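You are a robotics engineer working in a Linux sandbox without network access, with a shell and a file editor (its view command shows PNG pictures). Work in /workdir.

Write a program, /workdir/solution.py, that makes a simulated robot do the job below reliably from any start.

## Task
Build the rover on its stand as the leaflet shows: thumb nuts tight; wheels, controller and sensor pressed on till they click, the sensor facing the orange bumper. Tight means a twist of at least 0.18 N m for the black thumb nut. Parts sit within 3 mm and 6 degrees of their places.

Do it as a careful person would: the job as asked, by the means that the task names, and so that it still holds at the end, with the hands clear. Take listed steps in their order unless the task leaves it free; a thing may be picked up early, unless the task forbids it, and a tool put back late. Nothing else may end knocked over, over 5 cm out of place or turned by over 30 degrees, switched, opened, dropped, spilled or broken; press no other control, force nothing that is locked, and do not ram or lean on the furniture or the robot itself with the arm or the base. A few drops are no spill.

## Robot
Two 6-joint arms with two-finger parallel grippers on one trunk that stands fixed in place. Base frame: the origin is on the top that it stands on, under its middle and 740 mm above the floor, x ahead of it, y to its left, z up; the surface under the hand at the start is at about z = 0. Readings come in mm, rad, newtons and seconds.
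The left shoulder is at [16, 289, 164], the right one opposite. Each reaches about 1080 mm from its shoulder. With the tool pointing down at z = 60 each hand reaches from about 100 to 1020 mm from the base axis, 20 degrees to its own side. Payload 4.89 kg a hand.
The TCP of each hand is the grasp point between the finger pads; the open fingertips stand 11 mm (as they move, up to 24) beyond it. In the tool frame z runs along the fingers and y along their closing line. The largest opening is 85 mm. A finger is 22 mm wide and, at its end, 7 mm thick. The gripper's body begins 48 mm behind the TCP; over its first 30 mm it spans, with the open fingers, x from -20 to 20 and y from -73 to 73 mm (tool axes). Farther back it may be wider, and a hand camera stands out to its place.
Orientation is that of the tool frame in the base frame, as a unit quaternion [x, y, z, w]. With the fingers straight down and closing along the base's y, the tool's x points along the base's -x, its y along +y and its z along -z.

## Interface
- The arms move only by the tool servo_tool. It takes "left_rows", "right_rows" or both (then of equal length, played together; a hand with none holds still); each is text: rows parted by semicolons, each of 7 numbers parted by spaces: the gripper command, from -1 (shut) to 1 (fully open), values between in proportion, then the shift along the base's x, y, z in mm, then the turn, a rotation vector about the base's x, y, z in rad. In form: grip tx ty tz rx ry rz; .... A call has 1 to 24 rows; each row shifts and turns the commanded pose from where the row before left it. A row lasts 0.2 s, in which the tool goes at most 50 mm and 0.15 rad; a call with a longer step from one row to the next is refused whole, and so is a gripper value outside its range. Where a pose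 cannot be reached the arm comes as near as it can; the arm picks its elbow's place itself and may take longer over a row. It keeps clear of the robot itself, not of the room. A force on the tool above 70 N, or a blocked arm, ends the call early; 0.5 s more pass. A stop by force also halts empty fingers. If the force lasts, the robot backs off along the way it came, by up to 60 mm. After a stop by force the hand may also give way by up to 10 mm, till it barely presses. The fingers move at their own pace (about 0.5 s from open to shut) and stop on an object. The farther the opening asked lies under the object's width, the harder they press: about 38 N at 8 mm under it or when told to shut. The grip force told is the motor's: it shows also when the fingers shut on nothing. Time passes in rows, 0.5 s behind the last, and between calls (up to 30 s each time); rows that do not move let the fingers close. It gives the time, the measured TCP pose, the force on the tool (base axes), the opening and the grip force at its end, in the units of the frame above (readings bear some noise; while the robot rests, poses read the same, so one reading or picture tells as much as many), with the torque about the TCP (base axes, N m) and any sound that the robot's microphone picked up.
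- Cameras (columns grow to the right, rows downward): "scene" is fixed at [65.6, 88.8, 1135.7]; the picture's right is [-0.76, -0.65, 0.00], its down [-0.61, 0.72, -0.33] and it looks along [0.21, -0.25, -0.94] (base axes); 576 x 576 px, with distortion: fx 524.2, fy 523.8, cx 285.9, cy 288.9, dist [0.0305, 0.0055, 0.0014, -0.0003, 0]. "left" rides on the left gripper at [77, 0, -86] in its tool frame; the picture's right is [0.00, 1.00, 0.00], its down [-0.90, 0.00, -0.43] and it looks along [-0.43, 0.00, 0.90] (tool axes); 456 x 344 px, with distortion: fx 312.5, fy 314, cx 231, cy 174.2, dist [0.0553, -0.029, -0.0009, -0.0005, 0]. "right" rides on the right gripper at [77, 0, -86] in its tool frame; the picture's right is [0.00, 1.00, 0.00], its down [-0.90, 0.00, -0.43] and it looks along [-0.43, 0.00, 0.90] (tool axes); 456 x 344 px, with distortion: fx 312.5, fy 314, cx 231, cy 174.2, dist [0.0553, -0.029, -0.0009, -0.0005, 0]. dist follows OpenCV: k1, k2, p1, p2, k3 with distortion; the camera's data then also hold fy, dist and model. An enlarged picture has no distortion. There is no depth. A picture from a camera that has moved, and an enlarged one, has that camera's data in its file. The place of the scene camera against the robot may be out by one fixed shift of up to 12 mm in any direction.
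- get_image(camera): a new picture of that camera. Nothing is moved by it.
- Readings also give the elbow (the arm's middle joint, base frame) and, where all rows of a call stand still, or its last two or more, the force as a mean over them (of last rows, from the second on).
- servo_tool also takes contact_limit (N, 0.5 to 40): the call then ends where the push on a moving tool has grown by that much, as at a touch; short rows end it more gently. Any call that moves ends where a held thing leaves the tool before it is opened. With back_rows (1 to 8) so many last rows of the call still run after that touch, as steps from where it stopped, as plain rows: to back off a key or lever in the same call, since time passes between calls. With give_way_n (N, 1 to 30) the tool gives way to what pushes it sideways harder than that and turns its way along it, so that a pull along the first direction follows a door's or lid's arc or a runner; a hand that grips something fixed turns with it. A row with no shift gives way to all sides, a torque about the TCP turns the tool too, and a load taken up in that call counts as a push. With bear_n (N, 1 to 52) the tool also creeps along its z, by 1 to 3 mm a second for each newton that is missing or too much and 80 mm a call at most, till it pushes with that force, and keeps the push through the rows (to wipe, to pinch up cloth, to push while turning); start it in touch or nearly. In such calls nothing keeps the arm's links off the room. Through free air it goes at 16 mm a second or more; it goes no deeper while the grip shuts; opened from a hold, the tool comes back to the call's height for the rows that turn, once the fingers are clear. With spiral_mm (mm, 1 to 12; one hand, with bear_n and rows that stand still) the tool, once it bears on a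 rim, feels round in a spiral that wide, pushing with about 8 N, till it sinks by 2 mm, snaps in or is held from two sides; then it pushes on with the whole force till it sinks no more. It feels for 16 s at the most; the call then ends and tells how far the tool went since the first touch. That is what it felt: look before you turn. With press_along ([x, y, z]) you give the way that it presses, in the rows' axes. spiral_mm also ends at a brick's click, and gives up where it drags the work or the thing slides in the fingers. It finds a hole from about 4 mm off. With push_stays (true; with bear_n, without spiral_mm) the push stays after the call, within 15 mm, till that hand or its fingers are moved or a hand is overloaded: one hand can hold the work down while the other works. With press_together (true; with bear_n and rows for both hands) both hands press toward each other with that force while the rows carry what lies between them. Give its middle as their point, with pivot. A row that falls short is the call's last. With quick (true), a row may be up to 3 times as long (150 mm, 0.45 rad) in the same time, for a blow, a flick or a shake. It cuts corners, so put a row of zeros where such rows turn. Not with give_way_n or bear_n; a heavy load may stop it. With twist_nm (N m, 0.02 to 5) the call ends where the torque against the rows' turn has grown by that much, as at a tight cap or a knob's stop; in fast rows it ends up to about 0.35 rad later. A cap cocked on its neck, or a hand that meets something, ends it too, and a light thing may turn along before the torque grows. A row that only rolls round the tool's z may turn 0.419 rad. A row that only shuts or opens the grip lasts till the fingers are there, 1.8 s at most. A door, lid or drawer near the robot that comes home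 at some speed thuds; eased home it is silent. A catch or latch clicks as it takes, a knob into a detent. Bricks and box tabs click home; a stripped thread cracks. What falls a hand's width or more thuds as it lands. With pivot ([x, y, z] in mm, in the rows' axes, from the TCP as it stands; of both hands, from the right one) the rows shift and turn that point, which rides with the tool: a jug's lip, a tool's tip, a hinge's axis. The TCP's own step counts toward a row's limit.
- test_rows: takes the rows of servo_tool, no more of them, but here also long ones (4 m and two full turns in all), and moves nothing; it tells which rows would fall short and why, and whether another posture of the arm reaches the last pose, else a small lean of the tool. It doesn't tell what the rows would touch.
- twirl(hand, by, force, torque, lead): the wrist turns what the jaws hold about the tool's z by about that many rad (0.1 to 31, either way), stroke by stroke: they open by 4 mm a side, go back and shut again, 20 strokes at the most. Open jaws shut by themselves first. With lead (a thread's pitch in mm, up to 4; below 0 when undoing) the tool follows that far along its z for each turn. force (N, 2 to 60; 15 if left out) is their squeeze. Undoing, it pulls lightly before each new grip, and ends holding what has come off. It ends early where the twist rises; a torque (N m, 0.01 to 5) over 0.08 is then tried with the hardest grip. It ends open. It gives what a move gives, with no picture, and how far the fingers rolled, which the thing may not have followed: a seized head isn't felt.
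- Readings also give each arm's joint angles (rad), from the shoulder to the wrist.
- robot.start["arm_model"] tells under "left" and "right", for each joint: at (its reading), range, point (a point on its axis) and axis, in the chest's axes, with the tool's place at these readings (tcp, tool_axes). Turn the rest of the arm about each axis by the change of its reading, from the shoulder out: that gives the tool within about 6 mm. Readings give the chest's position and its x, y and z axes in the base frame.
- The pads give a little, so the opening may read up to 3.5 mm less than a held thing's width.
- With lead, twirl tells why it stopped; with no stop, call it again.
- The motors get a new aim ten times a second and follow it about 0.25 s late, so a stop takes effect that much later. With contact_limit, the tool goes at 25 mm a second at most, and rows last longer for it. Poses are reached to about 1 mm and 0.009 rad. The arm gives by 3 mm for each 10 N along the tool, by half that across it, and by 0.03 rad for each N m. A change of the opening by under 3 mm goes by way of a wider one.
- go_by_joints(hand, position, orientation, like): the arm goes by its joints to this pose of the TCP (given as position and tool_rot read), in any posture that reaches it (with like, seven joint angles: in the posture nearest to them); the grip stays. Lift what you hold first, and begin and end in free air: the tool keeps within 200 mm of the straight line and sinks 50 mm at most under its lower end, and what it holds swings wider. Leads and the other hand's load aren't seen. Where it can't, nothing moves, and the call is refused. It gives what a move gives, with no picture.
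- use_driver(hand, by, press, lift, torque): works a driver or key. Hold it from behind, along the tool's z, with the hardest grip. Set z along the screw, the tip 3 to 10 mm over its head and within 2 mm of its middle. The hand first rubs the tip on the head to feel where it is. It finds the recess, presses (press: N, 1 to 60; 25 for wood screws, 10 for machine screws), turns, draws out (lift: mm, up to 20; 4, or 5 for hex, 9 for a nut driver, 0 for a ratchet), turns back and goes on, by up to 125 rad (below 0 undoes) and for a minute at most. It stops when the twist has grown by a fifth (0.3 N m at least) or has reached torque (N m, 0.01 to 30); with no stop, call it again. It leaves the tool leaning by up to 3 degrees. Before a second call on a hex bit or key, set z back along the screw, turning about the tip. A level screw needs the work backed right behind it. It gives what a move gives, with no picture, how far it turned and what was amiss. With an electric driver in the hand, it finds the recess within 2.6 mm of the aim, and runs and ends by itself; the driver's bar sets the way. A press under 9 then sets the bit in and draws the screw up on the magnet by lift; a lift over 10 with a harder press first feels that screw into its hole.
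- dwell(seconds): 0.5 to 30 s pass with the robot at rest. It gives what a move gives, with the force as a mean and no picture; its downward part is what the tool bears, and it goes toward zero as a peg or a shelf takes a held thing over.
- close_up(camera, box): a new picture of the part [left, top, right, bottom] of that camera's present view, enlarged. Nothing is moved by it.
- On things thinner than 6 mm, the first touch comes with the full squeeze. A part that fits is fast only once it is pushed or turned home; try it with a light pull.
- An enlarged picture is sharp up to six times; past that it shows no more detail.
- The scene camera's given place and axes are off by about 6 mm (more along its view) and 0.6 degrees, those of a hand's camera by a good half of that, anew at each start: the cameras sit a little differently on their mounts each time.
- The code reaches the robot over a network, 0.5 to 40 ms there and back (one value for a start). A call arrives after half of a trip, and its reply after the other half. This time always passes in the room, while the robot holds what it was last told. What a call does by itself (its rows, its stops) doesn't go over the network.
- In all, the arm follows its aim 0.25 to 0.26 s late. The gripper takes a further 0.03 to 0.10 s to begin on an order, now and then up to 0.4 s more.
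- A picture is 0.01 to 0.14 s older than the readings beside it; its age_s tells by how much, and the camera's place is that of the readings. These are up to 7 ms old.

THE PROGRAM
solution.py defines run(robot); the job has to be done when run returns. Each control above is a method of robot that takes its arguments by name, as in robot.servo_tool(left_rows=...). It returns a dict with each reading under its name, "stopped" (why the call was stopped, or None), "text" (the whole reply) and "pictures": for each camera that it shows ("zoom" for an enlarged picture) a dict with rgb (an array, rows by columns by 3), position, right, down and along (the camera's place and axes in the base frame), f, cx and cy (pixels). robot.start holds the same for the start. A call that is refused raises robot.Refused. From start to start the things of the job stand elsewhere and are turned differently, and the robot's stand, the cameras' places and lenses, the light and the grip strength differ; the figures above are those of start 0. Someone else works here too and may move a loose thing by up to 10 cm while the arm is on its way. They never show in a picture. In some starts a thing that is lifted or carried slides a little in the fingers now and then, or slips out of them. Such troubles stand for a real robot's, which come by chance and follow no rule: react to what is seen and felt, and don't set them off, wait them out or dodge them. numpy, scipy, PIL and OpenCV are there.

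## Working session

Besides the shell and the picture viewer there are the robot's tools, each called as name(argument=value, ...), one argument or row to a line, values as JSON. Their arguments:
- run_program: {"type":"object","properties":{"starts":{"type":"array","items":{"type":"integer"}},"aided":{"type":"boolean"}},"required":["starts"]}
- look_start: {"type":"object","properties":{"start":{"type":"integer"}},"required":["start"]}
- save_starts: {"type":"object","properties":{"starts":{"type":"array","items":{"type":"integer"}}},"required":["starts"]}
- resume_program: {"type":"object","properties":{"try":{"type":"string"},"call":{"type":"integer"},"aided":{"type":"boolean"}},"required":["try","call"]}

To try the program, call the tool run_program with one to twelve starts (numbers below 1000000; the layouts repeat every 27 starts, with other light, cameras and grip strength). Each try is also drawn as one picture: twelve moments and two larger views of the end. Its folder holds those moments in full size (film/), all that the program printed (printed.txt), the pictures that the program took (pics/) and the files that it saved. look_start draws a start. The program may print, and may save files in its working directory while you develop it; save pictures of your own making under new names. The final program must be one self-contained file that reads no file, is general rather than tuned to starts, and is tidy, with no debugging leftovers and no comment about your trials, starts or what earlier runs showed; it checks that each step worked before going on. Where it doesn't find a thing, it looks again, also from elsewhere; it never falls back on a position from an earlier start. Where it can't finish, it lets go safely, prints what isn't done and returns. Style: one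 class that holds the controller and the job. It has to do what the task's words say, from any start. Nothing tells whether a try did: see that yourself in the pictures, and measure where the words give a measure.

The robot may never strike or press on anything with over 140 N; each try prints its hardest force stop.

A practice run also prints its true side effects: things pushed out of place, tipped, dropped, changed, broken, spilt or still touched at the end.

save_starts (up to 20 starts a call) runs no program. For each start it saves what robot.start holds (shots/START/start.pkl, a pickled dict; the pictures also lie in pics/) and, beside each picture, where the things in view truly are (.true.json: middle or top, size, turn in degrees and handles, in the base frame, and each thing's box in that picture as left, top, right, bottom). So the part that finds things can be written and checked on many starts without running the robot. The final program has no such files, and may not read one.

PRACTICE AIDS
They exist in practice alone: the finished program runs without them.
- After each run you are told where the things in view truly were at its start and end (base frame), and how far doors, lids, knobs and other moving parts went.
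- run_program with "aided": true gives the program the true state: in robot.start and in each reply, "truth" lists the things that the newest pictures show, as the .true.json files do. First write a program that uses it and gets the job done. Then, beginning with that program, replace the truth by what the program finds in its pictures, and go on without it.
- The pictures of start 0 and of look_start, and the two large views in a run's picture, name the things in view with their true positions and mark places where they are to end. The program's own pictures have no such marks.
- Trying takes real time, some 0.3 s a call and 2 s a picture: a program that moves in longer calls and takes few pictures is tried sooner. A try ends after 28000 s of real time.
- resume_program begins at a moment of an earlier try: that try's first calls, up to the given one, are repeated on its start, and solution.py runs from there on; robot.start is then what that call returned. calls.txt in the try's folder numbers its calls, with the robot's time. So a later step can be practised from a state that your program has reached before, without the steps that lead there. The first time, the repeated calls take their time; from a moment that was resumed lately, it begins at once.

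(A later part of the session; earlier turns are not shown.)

View /workdir/tmp/m.png

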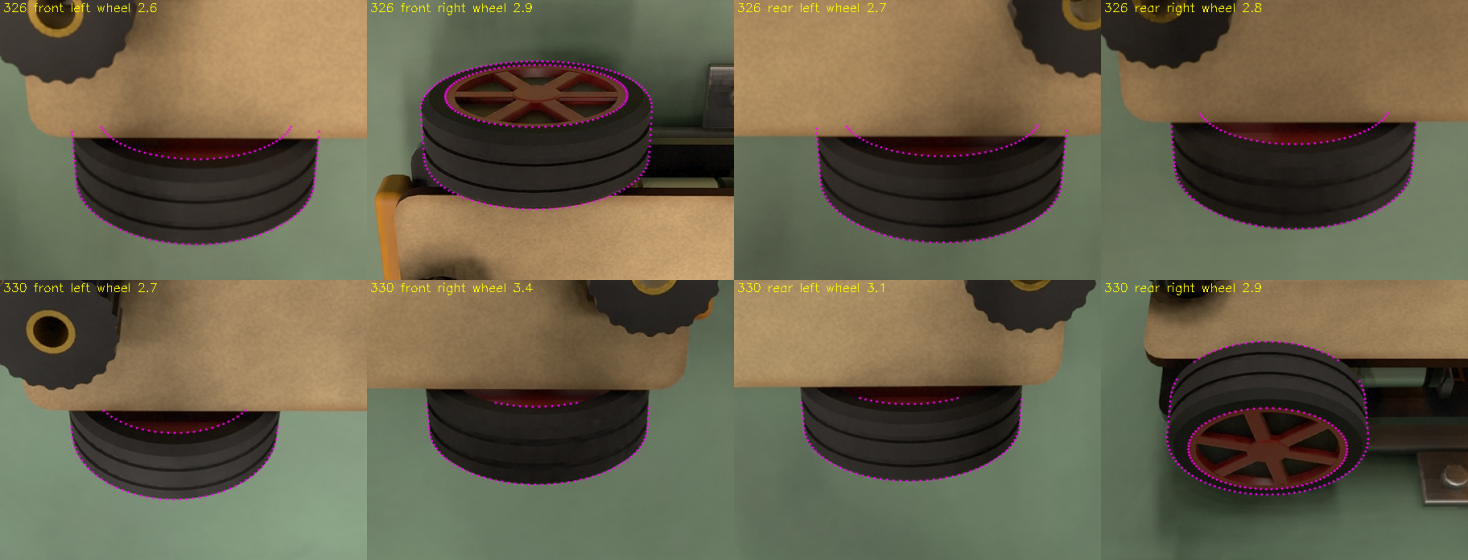

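View /workdir/tmp/ends.png

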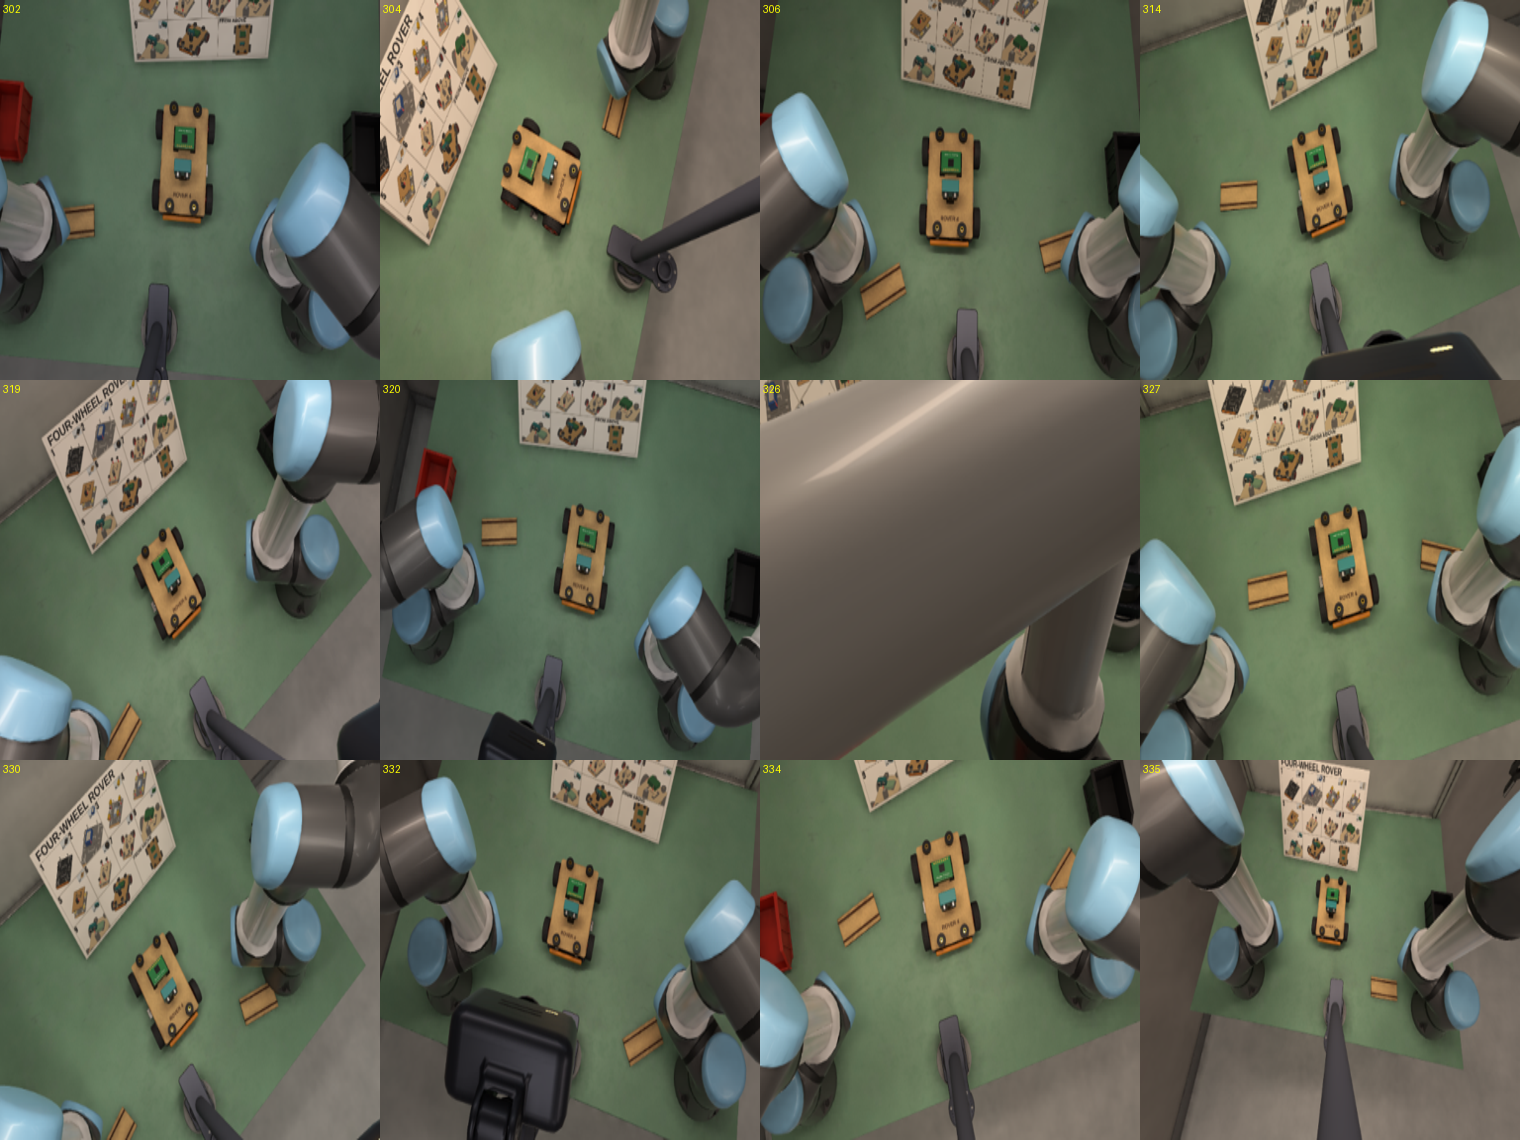

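View /workdir/tmp/ev1.png

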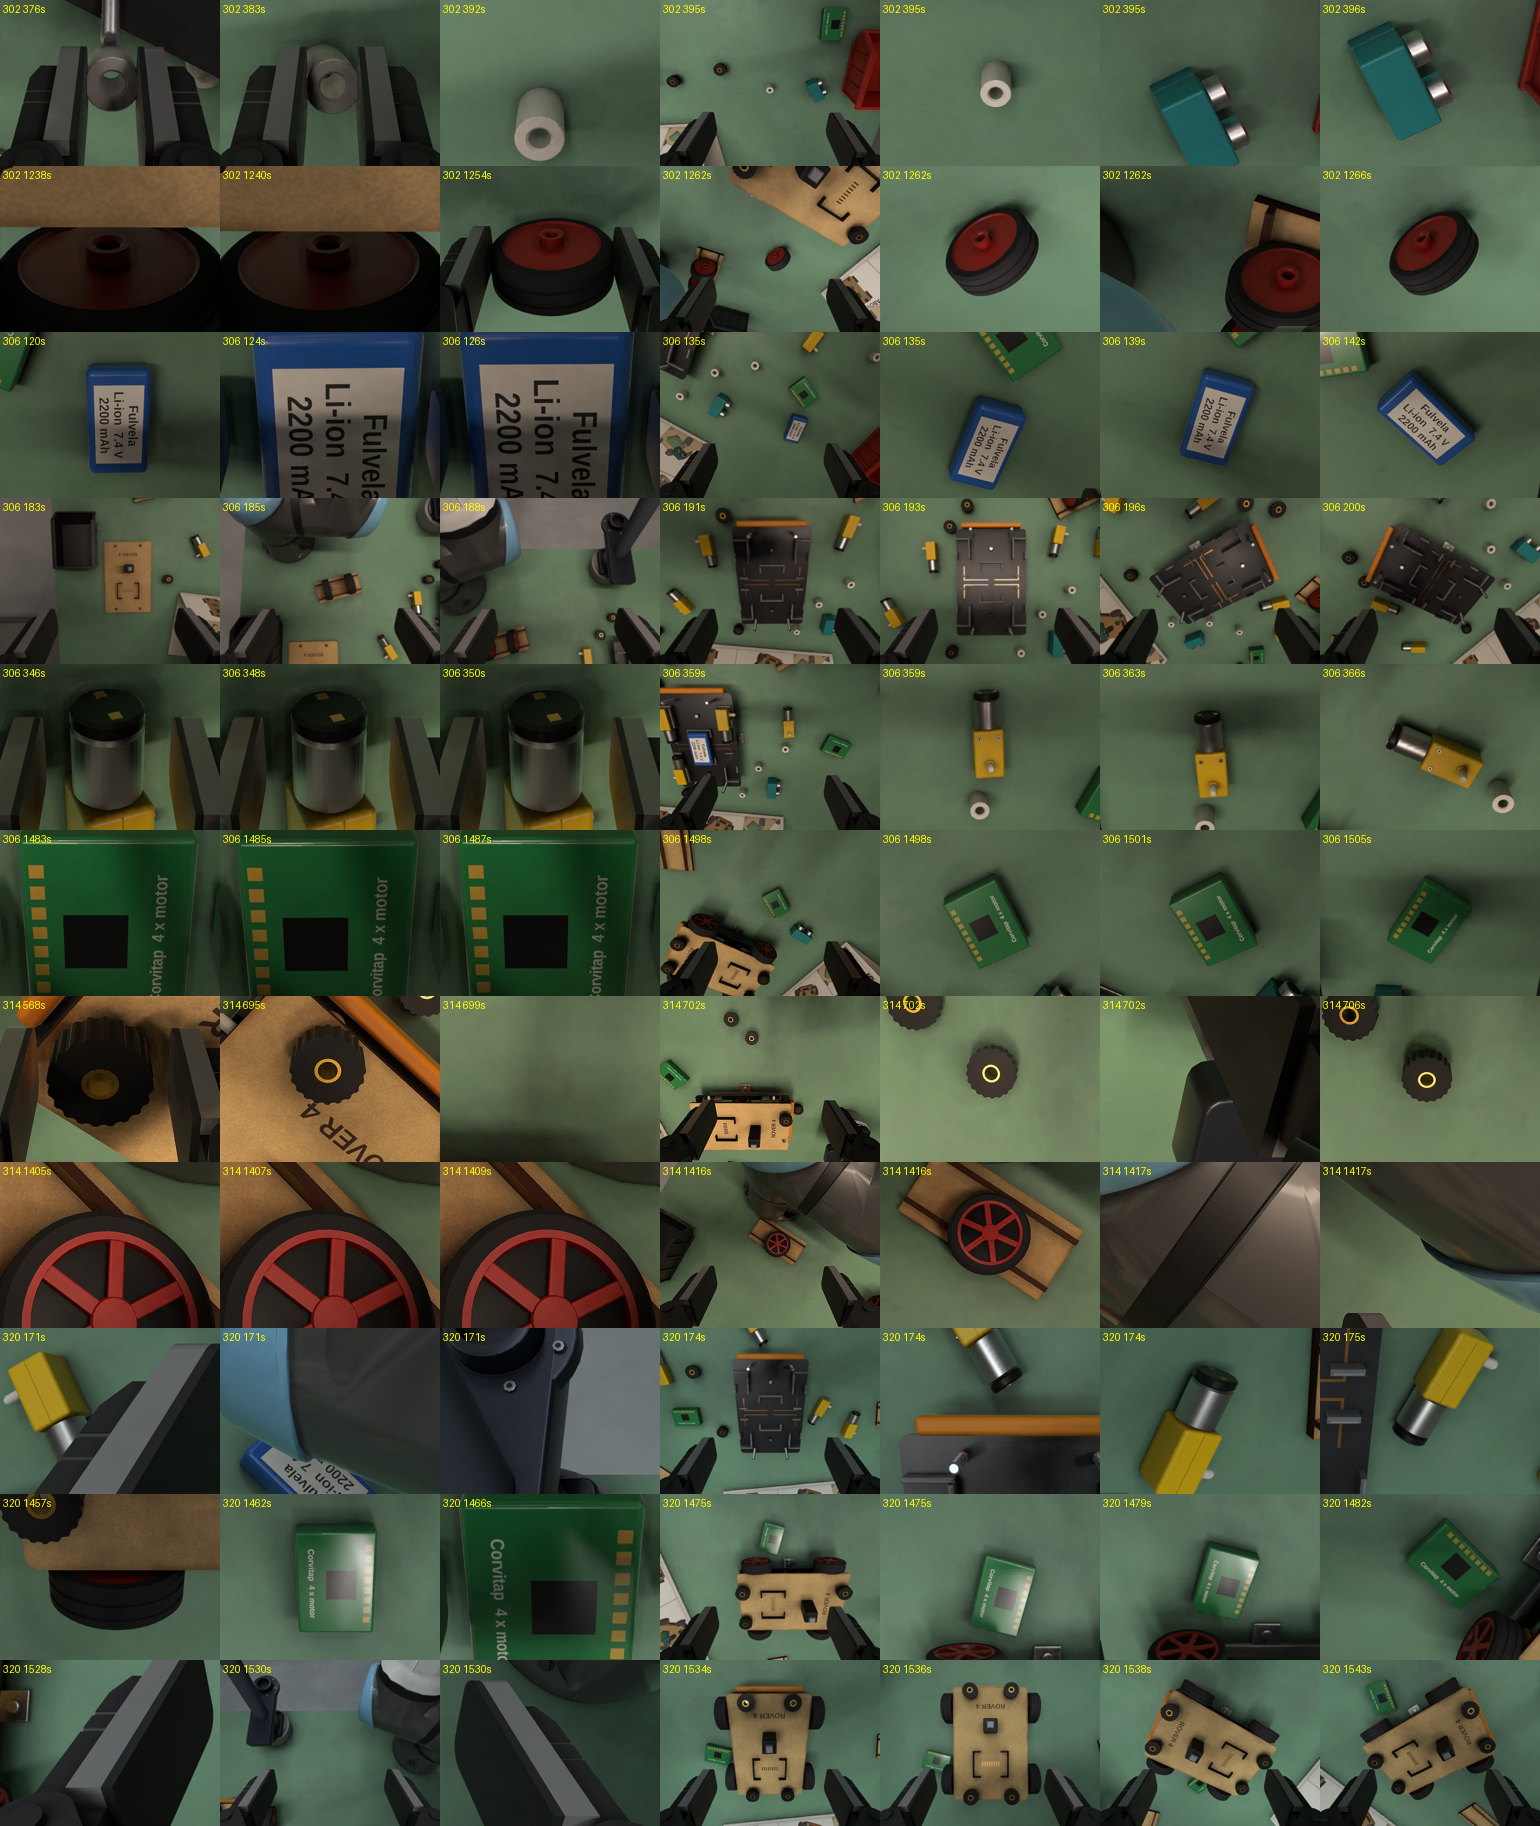

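View /workdir/tmp/ev.png

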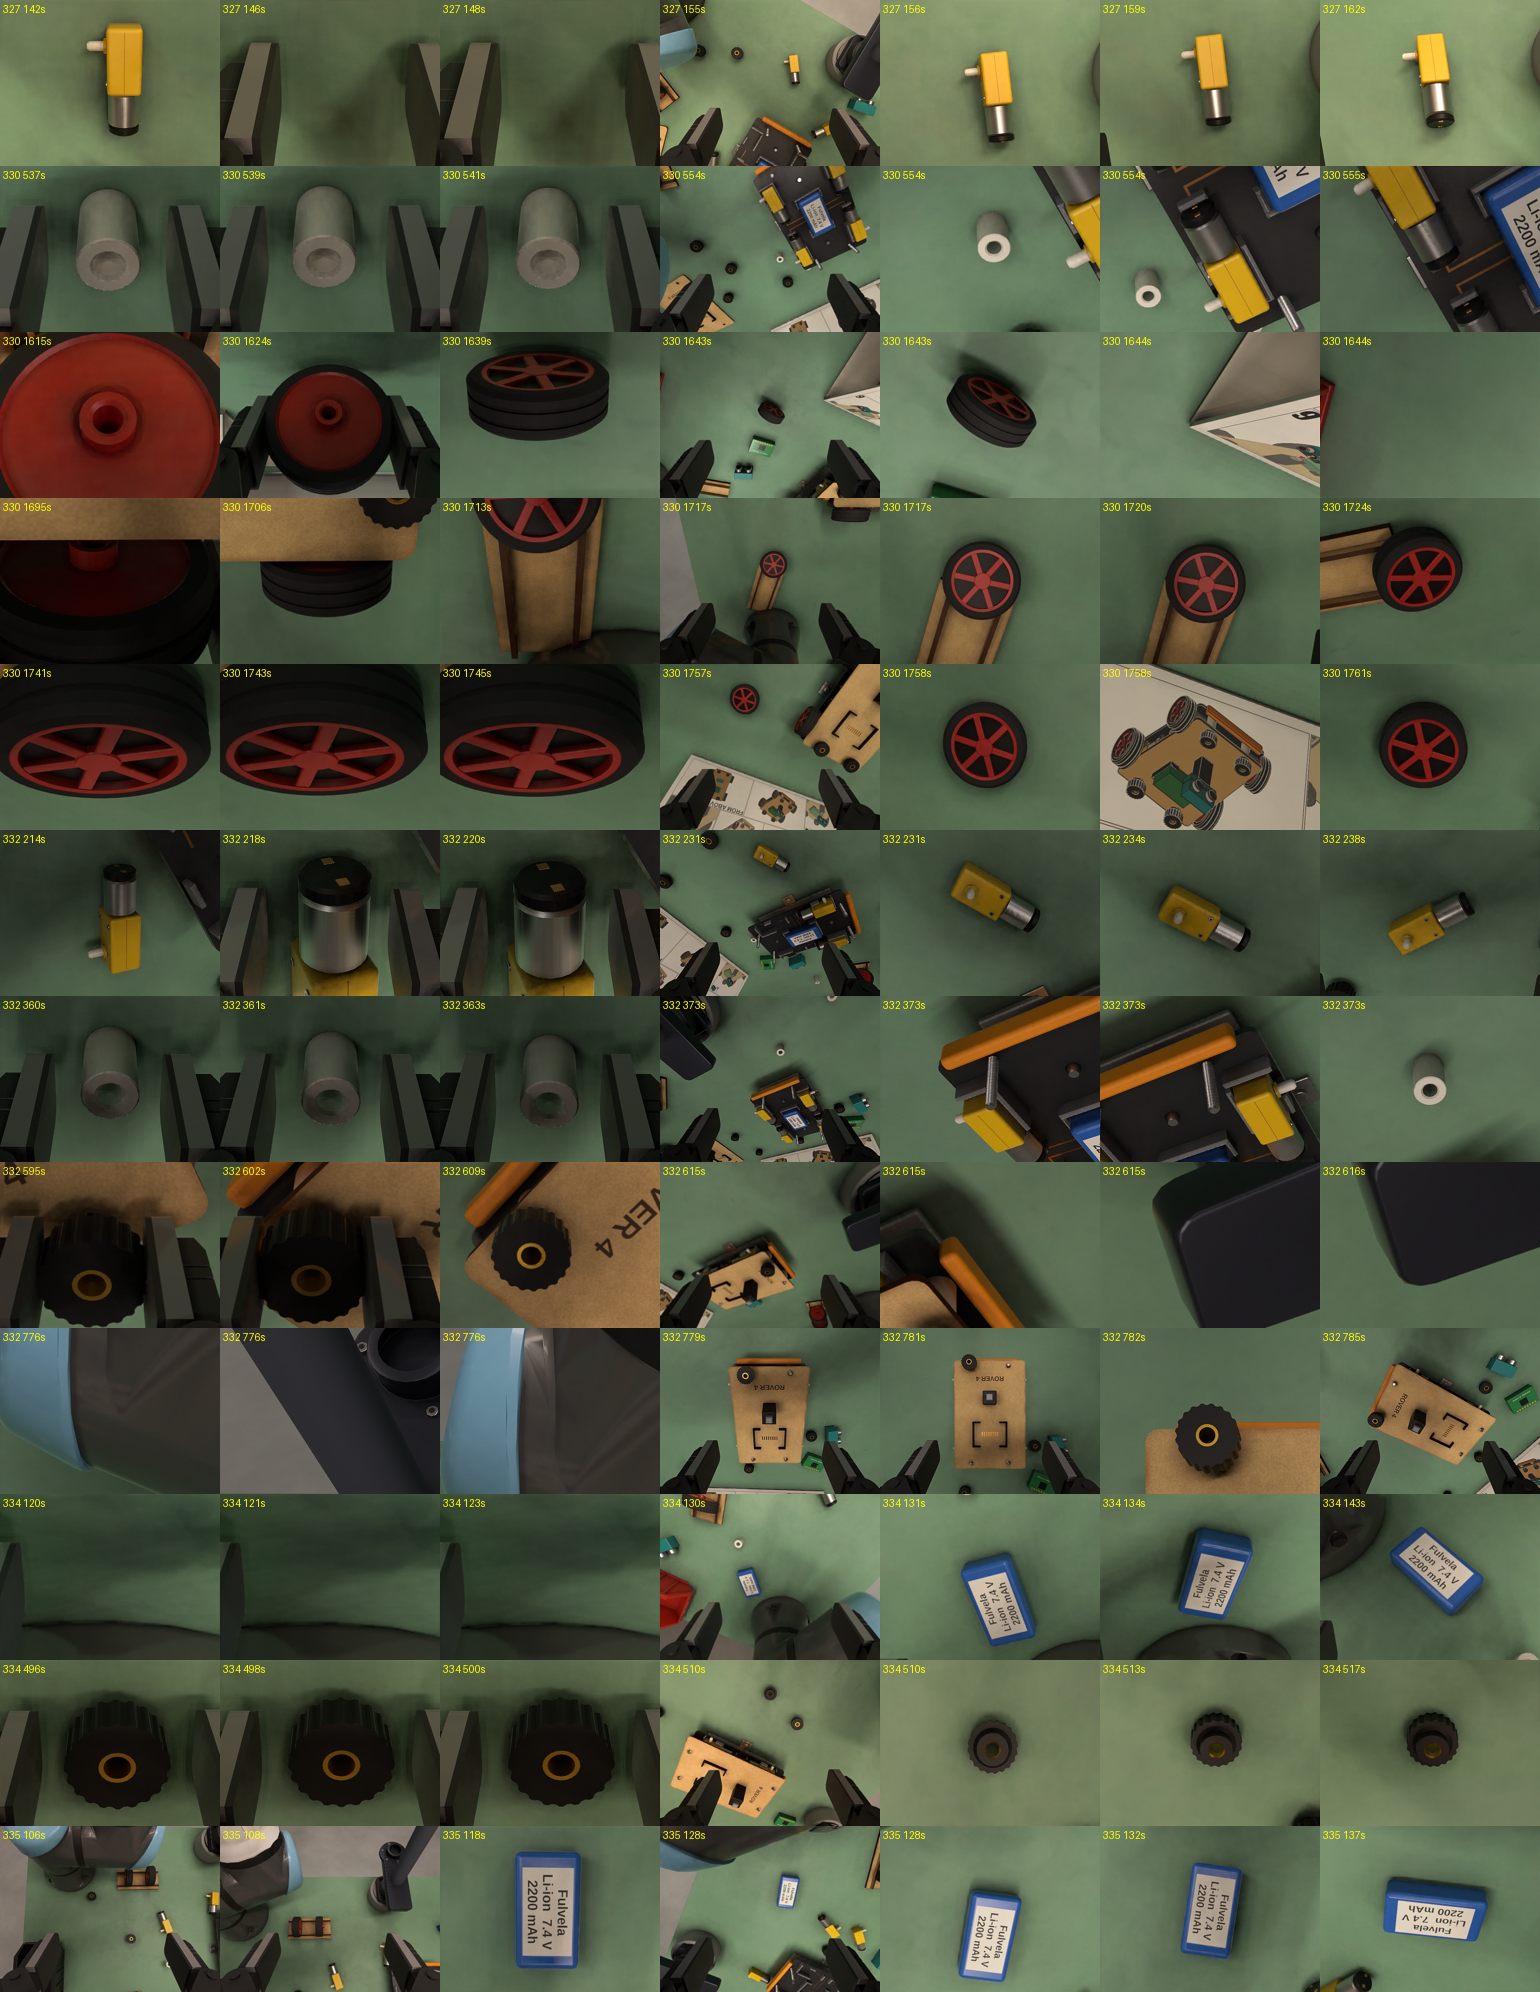

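```bash
cd /workdir && md5sum solution.py tmp/final_039.py
```

```text
f955f14666ef2157d6540fd5ff13ce33  solution.py
f955f14666ef2157d6540fd5ff13ce33  tmp/final_039.py
```

run_program(
  starts=[338,340,342,343,345,348,349],
)

```text
start 338: the program ran to its end; ended at 1630 s after 1169 calls; force stops 0; side effects: none; picture: runs/041_start338/film.png
truly, at the start (base frame, mm): yellow gear motor middle [199.0, 140.0, 11.0], turned -17.0 degrees; yellow gear motor middle [327.0, 281.0, 11.0], turned -172.0 degrees; yellow gear motor middle [172.0, -13.0, 11.0], turned -36.0 degrees; yellow gear motor middle [128.0, -86.0, 11.0], turned -169.0 degrees; blue battery pack middle [298.0, 380.0, 10.0], turned 175.0 degrees; wooden deck middle [387.0, -282.0, 26.0], turned -16.0 degrees; white spacer middle [556.0, 258.0, 12.0], turned 4.0 degrees; white spacer middle [280.0, -88.0, 12.0], turned 50.0 degrees; rover wheel middle [129.0, 244.0, 34.0], turned -17.0 degrees; rover wheel middle [147.0, 301.0, 34.0], turned 163.0 degrees; rover wheel middle [230.0, -250.0, 34.0], turned 13.0 degrees; rover wheel middle [243.0, -309.0, 34.0], turned -167.0 degrees; black thumb nut middle [112.0, -218.0, 9.0], turned 51.0 degrees; black thumb nut middle [244.0, -38.0, 9.0], turned 2.0 degrees; black thumb nut middle [443.0, -38.0, 9.0], turned 50.0 degrees; green controller middle [502.0, 341.0, 9.0], turned -154.0 degrees
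truly, at the end (base frame, mm): yellow gear motor middle [345.0, -6.0, 55.0], turned 180.0 degrees; yellow gear motor middle [254.0, -6.0, 55.0], turned 0.0 degrees; wooden deck middle [300.0, 50.0, 93.0], turned -90.0 degrees; white spacer middle [389.0, 84.0, 55.0], turned 46.0 degrees; rover wheel middle [234.0, 123.0, 54.0], turned 1.0 degrees; rover wheel middle [365.0, -23.0, 54.0], turned 1.0 degrees; rover wheel middle [233.0, -23.0, 54.0], turned -1.0 degrees; rover wheel middle [365.0, 123.0, 54.0], turned 0.0 degrees; black thumb nut middle [388.0, 16.0, 80.0], turned 23.0 degrees; black thumb nut middle [389.0, 84.0, 80.0], turned 35.0 degrees; black thumb nut middle [211.0, 84.0, 80.0], turned -103.0 degrees; black thumb nut middle [210.0, 16.0, 80.0], turned 22.0 degrees; green controller middle [336.0, 50.0, 80.0], turned 90.0 degrees; distance sensor middle [268.0, 50.0, 125.0], turned -90.0 degrees; small stock bin middle [350.0, 580.0, 35.0], turned -90.0 degrees; small stock bin middle [350.0, -480.0, 35.0], turned -90.0 degrees
A nut is not where it should be; looking for it.
A nut is not where it should be; looking for it.
A nut is not where it should be; looking for it.
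A wheel is not where it should be; looking for it.
The rover is built.

start 340: the program ran to its end; ended at 1465 s after 965 calls; force stops 0; side effects: none; picture: runs/041_start340/film.png
truly, at the start (base frame, mm): yellow gear motor middle [176.0, 167.0, 11.0], turned -5.0 degrees; yellow gear motor middle [203.0, 250.0, 11.0], turned 175.0 degrees; yellow gear motor middle [93.0, -52.0, 11.0], turned 25.0 degrees; yellow gear motor middle [127.0, -126.0, 11.0], turned -180.0 degrees; blue battery pack middle [345.0, 202.0, 10.0], turned -100.0 degrees; wooden deck middle [396.0, -256.0, 26.0], turned -106.0 degrees; white spacer middle [343.0, 480.0, 12.0], turned -44.0 degrees; white spacer middle [350.0, 252.0, 12.0], turned -91.0 degrees; white spacer middle [322.0, 304.0, 12.0], turned 116.0 degrees; white spacer middle [365.0, 348.0, 12.0], turned -165.0 degrees; rover wheel middle [181.0, 324.0, 34.0], turned 5.0 degrees; rover wheel middle [181.0, -220.0, 34.0], turned 8.0 degrees; rover wheel middle [189.0, -279.0, 34.0], turned -172.0 degrees; black thumb nut middle [-30.0, -171.0, 9.0], turned 30.0 degrees; black thumb nut middle [80.0, 158.0, 9.0], turned -56.0 degrees; black thumb nut middle [376.0, 70.0, 9.0], turned 134.0 degrees
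truly, at the end (base frame, mm): wooden deck middle [250.0, 50.0, 93.0], turned -90.0 degrees; rover wheel middle [316.0, -23.0, 54.0], turned -178.0 degrees; rover wheel middle [316.0, 123.0, 54.0], turned 180.0 degrees; rover wheel middle [185.0, -23.0, 54.0], turned -1.0 degrees; rover wheel middle [184.0, 124.0, 54.0], turned -1.0 degrees; black thumb nut middle [161.0, 16.0, 80.0], turned -98.0 degrees; black thumb nut middle [161.0, 84.0, 80.0], turned -130.0 degrees; black thumb nut middle [339.0, 16.0, 80.0], turned 27.0 degrees; black thumb nut middle [339.0, 84.0, 80.0], turned 164.0 degrees; green controller middle [286.0, 50.0, 80.0], turned 90.0 degrees; distance sensor middle [217.0, 50.0, 125.0], turned -90.0 degrees; small stock bin middle [300.0, 580.0, 35.0], turned -90.0 degrees; small stock bin middle [300.0, -480.0, 35.0], turned -90.0 degrees
A motor is not where it should be; looking for it.
The rover is built.

start 342: the program ran to its end; ended at 1470 s after 1029 calls; force stops 0; side effects: none; picture: runs/041_start342/film.png
truly, at the start (base frame, mm): yellow gear motor middle [194.0, 46.0, 11.0], turned 32.0 degrees; yellow gear motor middle [215.0, 121.0, 11.0], turned -162.0 degrees; yellow gear motor middle [292.0, -169.0, 11.0], turned -18.0 degrees; yellow gear motor middle [152.0, -193.0, 11.0], turned -174.0 degrees; blue battery pack middle [357.0, 109.0, 10.0], turned 120.0 degrees; wooden deck middle [436.0, -440.0, 26.0], turned -92.0 degrees; white spacer middle [464.0, -156.0, 12.0], turned 26.0 degrees; white spacer middle [232.0, 196.0, 12.0], turned 28.0 degrees; white spacer middle [154.0, 200.0, 12.0], turned 64.0 degrees; rover wheel middle [217.0, 258.0, 34.0], turned -1.0 degrees; rover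 wheel middle [218.0, 318.0, 34.0], turned 179.0 degrees; rover wheel middle [275.0, -386.0, 34.0], turned -29.0 degrees; rover wheel middle [246.0, -439.0, 34.0], turned 151.0 degrees; black thumb nut middle [381.0, -284.0, 9.0], turned -165.0 degrees; black thumb nut middle [473.0, -331.0, 9.0], turned -5.0 degrees; black thumb nut middle [156.0, -42.0, 9.0], turned -163.0 degrees
truly, at the end (base frame, mm): wooden deck middle [300.0, -49.0, 93.0], turned -90.0 degrees; rover wheel middle [365.0, -123.0, 54.0], turned -179.0 degrees; rover wheel middle [366.0, 23.0, 54.0], turned -179.0 degrees; rover wheel middle [234.0, -123.0, 54.0], turned -1.0 degrees; rover wheel middle [234.0, 24.0, 54.0], turned -1.0 degrees; black thumb nut middle [211.0, -84.0, 80.0], turned 169.0 degrees; black thumb nut middle [211.0, -16.0, 80.0], turned -30.0 degrees; black thumb nut middle [389.0, -16.0, 80.0], turned -18.0 degrees; black thumb nut middle [389.0, -84.0, 80.0], turned 132.0 degrees; green controller middle [336.0, -49.0, 80.0], turned 90.0 degrees; distance sensor middle [268.0, -49.0, 125.0], turned -90.0 degrees; small stock bin middle [350.0, -580.0, 35.0], turned -90.0 degrees; small stock bin middle [350.0, 480.0, 35.0], turned -90.0 degrees; wheel rest middle [259.0, -414.0, 6.0], turned -118.0 degrees
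A motor is not where it should be; looking for it.
The rover is built.

start 343: the program ran to its end; ended at 1430 s after 987 calls; force stops 0; side effects: none; picture: runs/041_start343/film.png
truly, at the start (base frame, mm): yellow gear motor middle [181.0, 80.0, 11.0], turned 16.0 degrees; yellow gear motor middle [244.0, 163.0, 11.0], turned -174.0 degrees; yellow gear motor middle [189.0, -69.0, 11.0], turned 11.0 degrees; yellow gear motor middle [213.0, -135.0, 11.0], turned 151.0 degrees; blue battery pack middle [357.0, 188.0, 10.0], turned 58.0 degrees; wooden deck middle [567.0, -309.0, 26.0], turned 162.0 degrees; white spacer middle [324.0, -159.0, 12.0], turned 165.0 degrees; white spacer middle [436.0, 186.0, 12.0], turned -135.0 degrees; white spacer middle [340.0, -120.0, 12.0], turned -34.0 degrees; white spacer middle [455.0, 229.0, 12.0], turned 12.0 degrees; rover wheel middle [109.0, 222.0, 34.0], turned -24.0 degrees; rover wheel middle [134.0, 277.0, 34.0], turned 156.0 degrees; rover wheel middle [344.0, -277.0, 34.0], turned -7.0 degrees; rover wheel middle [337.0, -337.0, 34.0], turned 173.0 degrees; black thumb nut middle [240.0, -279.0, 9.0], turned 19.0 degrees; black thumb nut middle [136.0, -233.0, 9.0], turned 65.0 degrees
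truly, at the end (base frame, mm): wooden deck middle [301.0, 0.0, 93.0], turned -90.0 degrees; white spacer middle [389.0, -35.0, 55.0], turned -89.0 degrees; white spacer middle [389.0, 34.0, 55.0], turned -15.0 degrees; rover wheel middle [365.0, -73.0, 54.0], turned -179.0 degrees; rover wheel middle [365.0, 73.0, 54.0], turned -179.0 degrees; rover wheel middle [234.0, -73.0, 54.0], turned 0.0 degrees; rover wheel middle [234.0, 73.0, 54.0], turned 0.0 degrees; black thumb nut middle [389.0, -34.0, 80.0], turned -15.0 degrees; black thumb nut middle [211.0, 34.0, 80.0], turned -30.0 degrees; black thumb nut middle [211.0, -34.0, 80.0], turned 115.0 degrees; black thumb nut middle [389.0, 34.0, 80.0], turned -75.0 degrees; green controller middle [337.0, 0.0, 80.0], turned -90.0 degrees; distance sensor middle [268.0, 0.0, 125.0], turned -90.0 degrees; small stock bin middle [350.0, -530.0, 35.0], turned -90.0 degrees
The rover is built.

start 345: the program ran to its end; ended at 1449 s after 1151 calls; force stops 0; side effects: none; picture: runs/041_start345/film.png
truly, at the start (base frame, mm): yellow gear motor middle [217.0, 85.0, 11.0], turned -9.0 degrees; yellow gear motor middle [277.0, 191.0, 11.0], turned 176.0 degrees; yellow gear motor middle [220.0, -192.0, 11.0], turned -12.0 degrees; yellow gear motor middle [344.0, -290.0, 11.0], turned 142.0 degrees; blue battery pack middle [486.0, 126.0, 10.0], turned 106.0 degrees; wooden deck middle [479.0, -421.0, 26.0], turned -95.0 degrees; white spacer middle [470.0, -47.0, 12.0], turned 21.0 degrees; white spacer middle [184.0, -17.0, 12.0], turned -76.0 degrees; white spacer middle [155.0, -86.0, 12.0], turned 164.0 degrees; white spacer middle [295.0, 140.0, 12.0], turned 52.0 degrees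; rover wheel middle [138.0, 195.0, 34.0], turned 9.0 degrees; rover wheel middle [129.0, 254.0, 34.0], turned -171.0 degrees; rover wheel middle [128.0, -200.0, 34.0], turned 8.0 degrees; rover wheel middle [136.0, -259.0, 34.0], turned -172.0 degrees; black thumb nut middle [130.0, 14.0, 9.0], turned -41.0 degrees; black thumb nut middle [393.0, -162.0, 9.0], turned -162.0 degrees
truly, at the end (base frame, mm): yellow gear motor middle [255.0, 6.0, 55.0], turned 0.0 degrees; yellow gear motor middle [347.0, 6.0, 55.0], turned 180.0 degrees; yellow gear motor middle [254.0, -105.0, 55.0], turned 0.0 degrees; yellow gear motor middle [346.0, -106.0, 55.0], turned 180.0 degrees; blue battery pack middle [301.0, -50.0, 54.0], turned 90.0 degrees; wooden deck middle [479.0, -421.0, 26.0], turned -95.0 degrees; white spacer middle [212.0, -83.0, 56.0], turned 21.0 degrees; white spacer middle [212.0, -16.0, 56.0], turned 132.0 degrees; white spacer middle [196.0, -101.0, 7.0], turned 139.0 degrees; white spacer middle [389.0, -84.0, 56.0], turned 158.0 degrees; rover wheel middle [138.0, 195.0, 34.0], turned 9.0 degrees; rover wheel middle [129.0, 254.0, 34.0], turned -171.0 degrees; rover wheel middle [128.0, -200.0, 34.0], turned 8.0 degrees; rover wheel middle [136.0, -259.0, 34.0], turned -172.0 degrees; black thumb nut middle [130.0, 14.0, 9.0], turned -41.0 degrees; black thumb nut middle [393.0, -162.0, 9.0], turned -162.0 degrees
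A motor is not where it should be; looking for it.
A spacer is not where it should be; looking for it.
A spacer is not where it should be; looking for it.
A spacer is not where it should be; looking for it.
A spacer is not where it should be; looking for it.
A spacer is not where it should be; looking for it.
A spacer is not where it should be; looking for it.
A spacer is not where it should be; looking for it.
A spacer is not where it should be; looking for it.
A spacer is not where it should be; looking for it.
A spacer is not where it should be; looking for it.
A spacer is not where it should be; looking for it.
A spacer is not where it should be; looking for it.
A spacer is not where it should be; looking for it.
A spacer is not where it should be; looking for it.
A spacer is not where it should be; looking for it.
A spacer is not where it should be; looking for it.
A spacer is not where it should be; looking for it.
A spacer is not where it should be; looking for it.
A spacer is not where it should be; looking for it.
A spacer is not where it should be; looking for it.
A spacer is not where it should be; looking for it.
A spacer is not where it should be; looking for it.
A spacer is not where it should be; looking for it.
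A spacer is not where it should be; looking for it.
A spacer is not where it should be; looking for it.
A spacer is not where it should be; looking for it.
Not done: rear right spacer, deck, front left thumb nut, front right thumb nut, rear left thumb nut, rear right thumb nut, front left wheel, front right wheel, rear left wheel, rear right wheel, controller, sensor.

start 348: the program ran to its end; ended at 1510 s after 1051 calls; force stops 0; side effects: none; picture: runs/041_start348/film.png
truly, at the start (base frame, mm): yellow gear motor middle [84.0, 79.0, 11.0], turned 4.0 degrees; yellow gear motor middle [184.0, 151.0, 11.0], turned 179.0 degrees; yellow gear motor middle [77.0, -60.0, 11.0], turned -8.0 degrees; yellow gear motor middle [116.0, -186.0, 11.0], turned -150.0 degrees; blue battery pack middle [288.0, 314.0, 10.0], turned 96.0 degrees; wooden deck middle [480.0, -346.0, 26.0], turned 174.0 degrees; white spacer middle [434.0, 218.0, 12.0], turned -47.0 degrees; white spacer middle [202.0, 439.0, 12.0], turned -136.0 degrees; white spacer middle [470.0, 134.0, 12.0], turned -20.0 degrees; rover wheel middle [73.0, 188.0, 34.0], turned -9.0 degrees; rover wheel middle [199.0, -277.0, 34.0], turned 13.0 degrees; rover wheel middle [213.0, -336.0, 34.0], turned -167.0 degrees; black thumb nut middle [430.0, 18.0, 9.0], turned 63.0 degrees; black thumb nut middle [299.0, -372.0, 9.0], turned -23.0 degrees; black thumb nut middle [53.0, -253.0, 9.0], turned 79.0 degrees; black thumb nut middle [390.0, -152.0, 9.0], turned -77.0 degrees
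truly, at the end (base frame, mm): wooden deck middle [251.0, 0.0, 93.0], turned -90.0 degrees; white spacer middle [161.0, -34.0, 55.0], turned -88.0 degrees; white spacer middle [161.0, 34.0, 55.0], turned -157.0 degrees; rover wheel middle [185.0, 73.0, 54.0], turned 1.0 degrees; rover wheel middle [316.0, 74.0, 54.0], turned -180.0 degrees; rover wheel middle [185.0, -74.0, 54.0], turned 0.0 degrees; rover wheel middle [317.0, -73.0, 54.0], turned 178.0 degrees; black thumb nut middle [161.0, -34.0, 80.0], turned 17.0 degrees; black thumb nut middle [339.0, -34.0, 80.0], turned 6.0 degrees; black thumb nut middle [339.0, 34.0, 80.0], turned -75.0 degrees; black thumb nut middle [161.0, 34.0, 80.0], turned -101.0 degrees; green controller middle [287.0, 0.0, 80.0], turned -90.0 degrees; distance sensor middle [218.0, 0.0, 125.0], turned -90.0 degrees; small stock bin middle [300.0, -530.0, 35.0], turned -90.0 degrees; small stock bin middle [300.0, 530.0, 35.0], turned -90.0 degrees
The rover is built.

start 349: the program ran to its end; ended at 1402 s after 968 calls; force stops 0; side effects: none; picture: runs/041_start349/film.png
truly, at the start (base frame, mm): yellow gear motor middle [206.0, 49.0, 11.0], turned -30.0 degrees; yellow gear motor middle [322.0, 176.0, 11.0], turned 171.0 degrees; yellow gear motor middle [116.0, -55.0, 11.0], turned 10.0 degrees; yellow gear motor middle [203.0, -122.0, 11.0], turned 165.0 degrees; blue battery pack middle [516.0, 323.0, 10.0], turned 58.0 degrees; wooden deck middle [384.0, -282.0, 26.0], turned 3.0 degrees; white spacer middle [318.0, 95.0, 12.0], turned 117.0 degrees; white spacer middle [360.0, 33.0, 12.0], turned -140.0 degrees; white spacer middle [129.0, 277.0, 12.0], turned -7.0 degrees; white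 spacer middle [403.0, 118.0, 12.0], turned 157.0 degrees; rover wheel middle [291.0, 252.0, 34.0], turned -2.0 degrees; rover wheel middle [293.0, 312.0, 34.0], turned 178.0 degrees; rover wheel middle [238.0, -309.0, 34.0], turned -3.0 degrees; rover wheel middle [234.0, -369.0, 34.0], turned 177.0 degrees; black thumb nut middle [109.0, -155.0, 9.0], turned 90.0 degrees; black thumb nut middle [201.0, -187.0, 9.0], turned 150.0 degrees
truly, at the end (base frame, mm): blue battery pack middle [300.0, -51.0, 54.0], turned 90.0 degrees; wooden deck middle [300.0, -51.0, 93.0], turned -90.0 degrees; rover wheel middle [234.0, -123.0, 54.0], turned 180.0 degrees; rover wheel middle [234.0, 23.0, 54.0], turned -179.0 degrees; rover wheel middle [366.0, -124.0, 54.0], turned -1.0 degrees; rover wheel middle [366.0, 23.0, 54.0], turned 0.0 degrees; black thumb nut middle [389.0, -84.0, 80.0], turned 0.0 degrees; black thumb nut middle [211.0, -16.0, 80.0], turned 76.0 degrees; black thumb nut middle [389.0, -16.0, 80.0], turned 124.0 degrees; black thumb nut middle [211.0, -84.0, 80.0], turned 51.0 degrees; green controller middle [336.0, -51.0, 80.0], turned 90.0 degrees; distance sensor middle [267.0, -51.0, 125.0], turned -90.0 degrees; small stock bin middle [350.0, -580.0, 35.0], turned -90.0 degrees; small stock bin middle [350.0, 480.0, 35.0], turned -90.0 degrees
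The rover is built.
```

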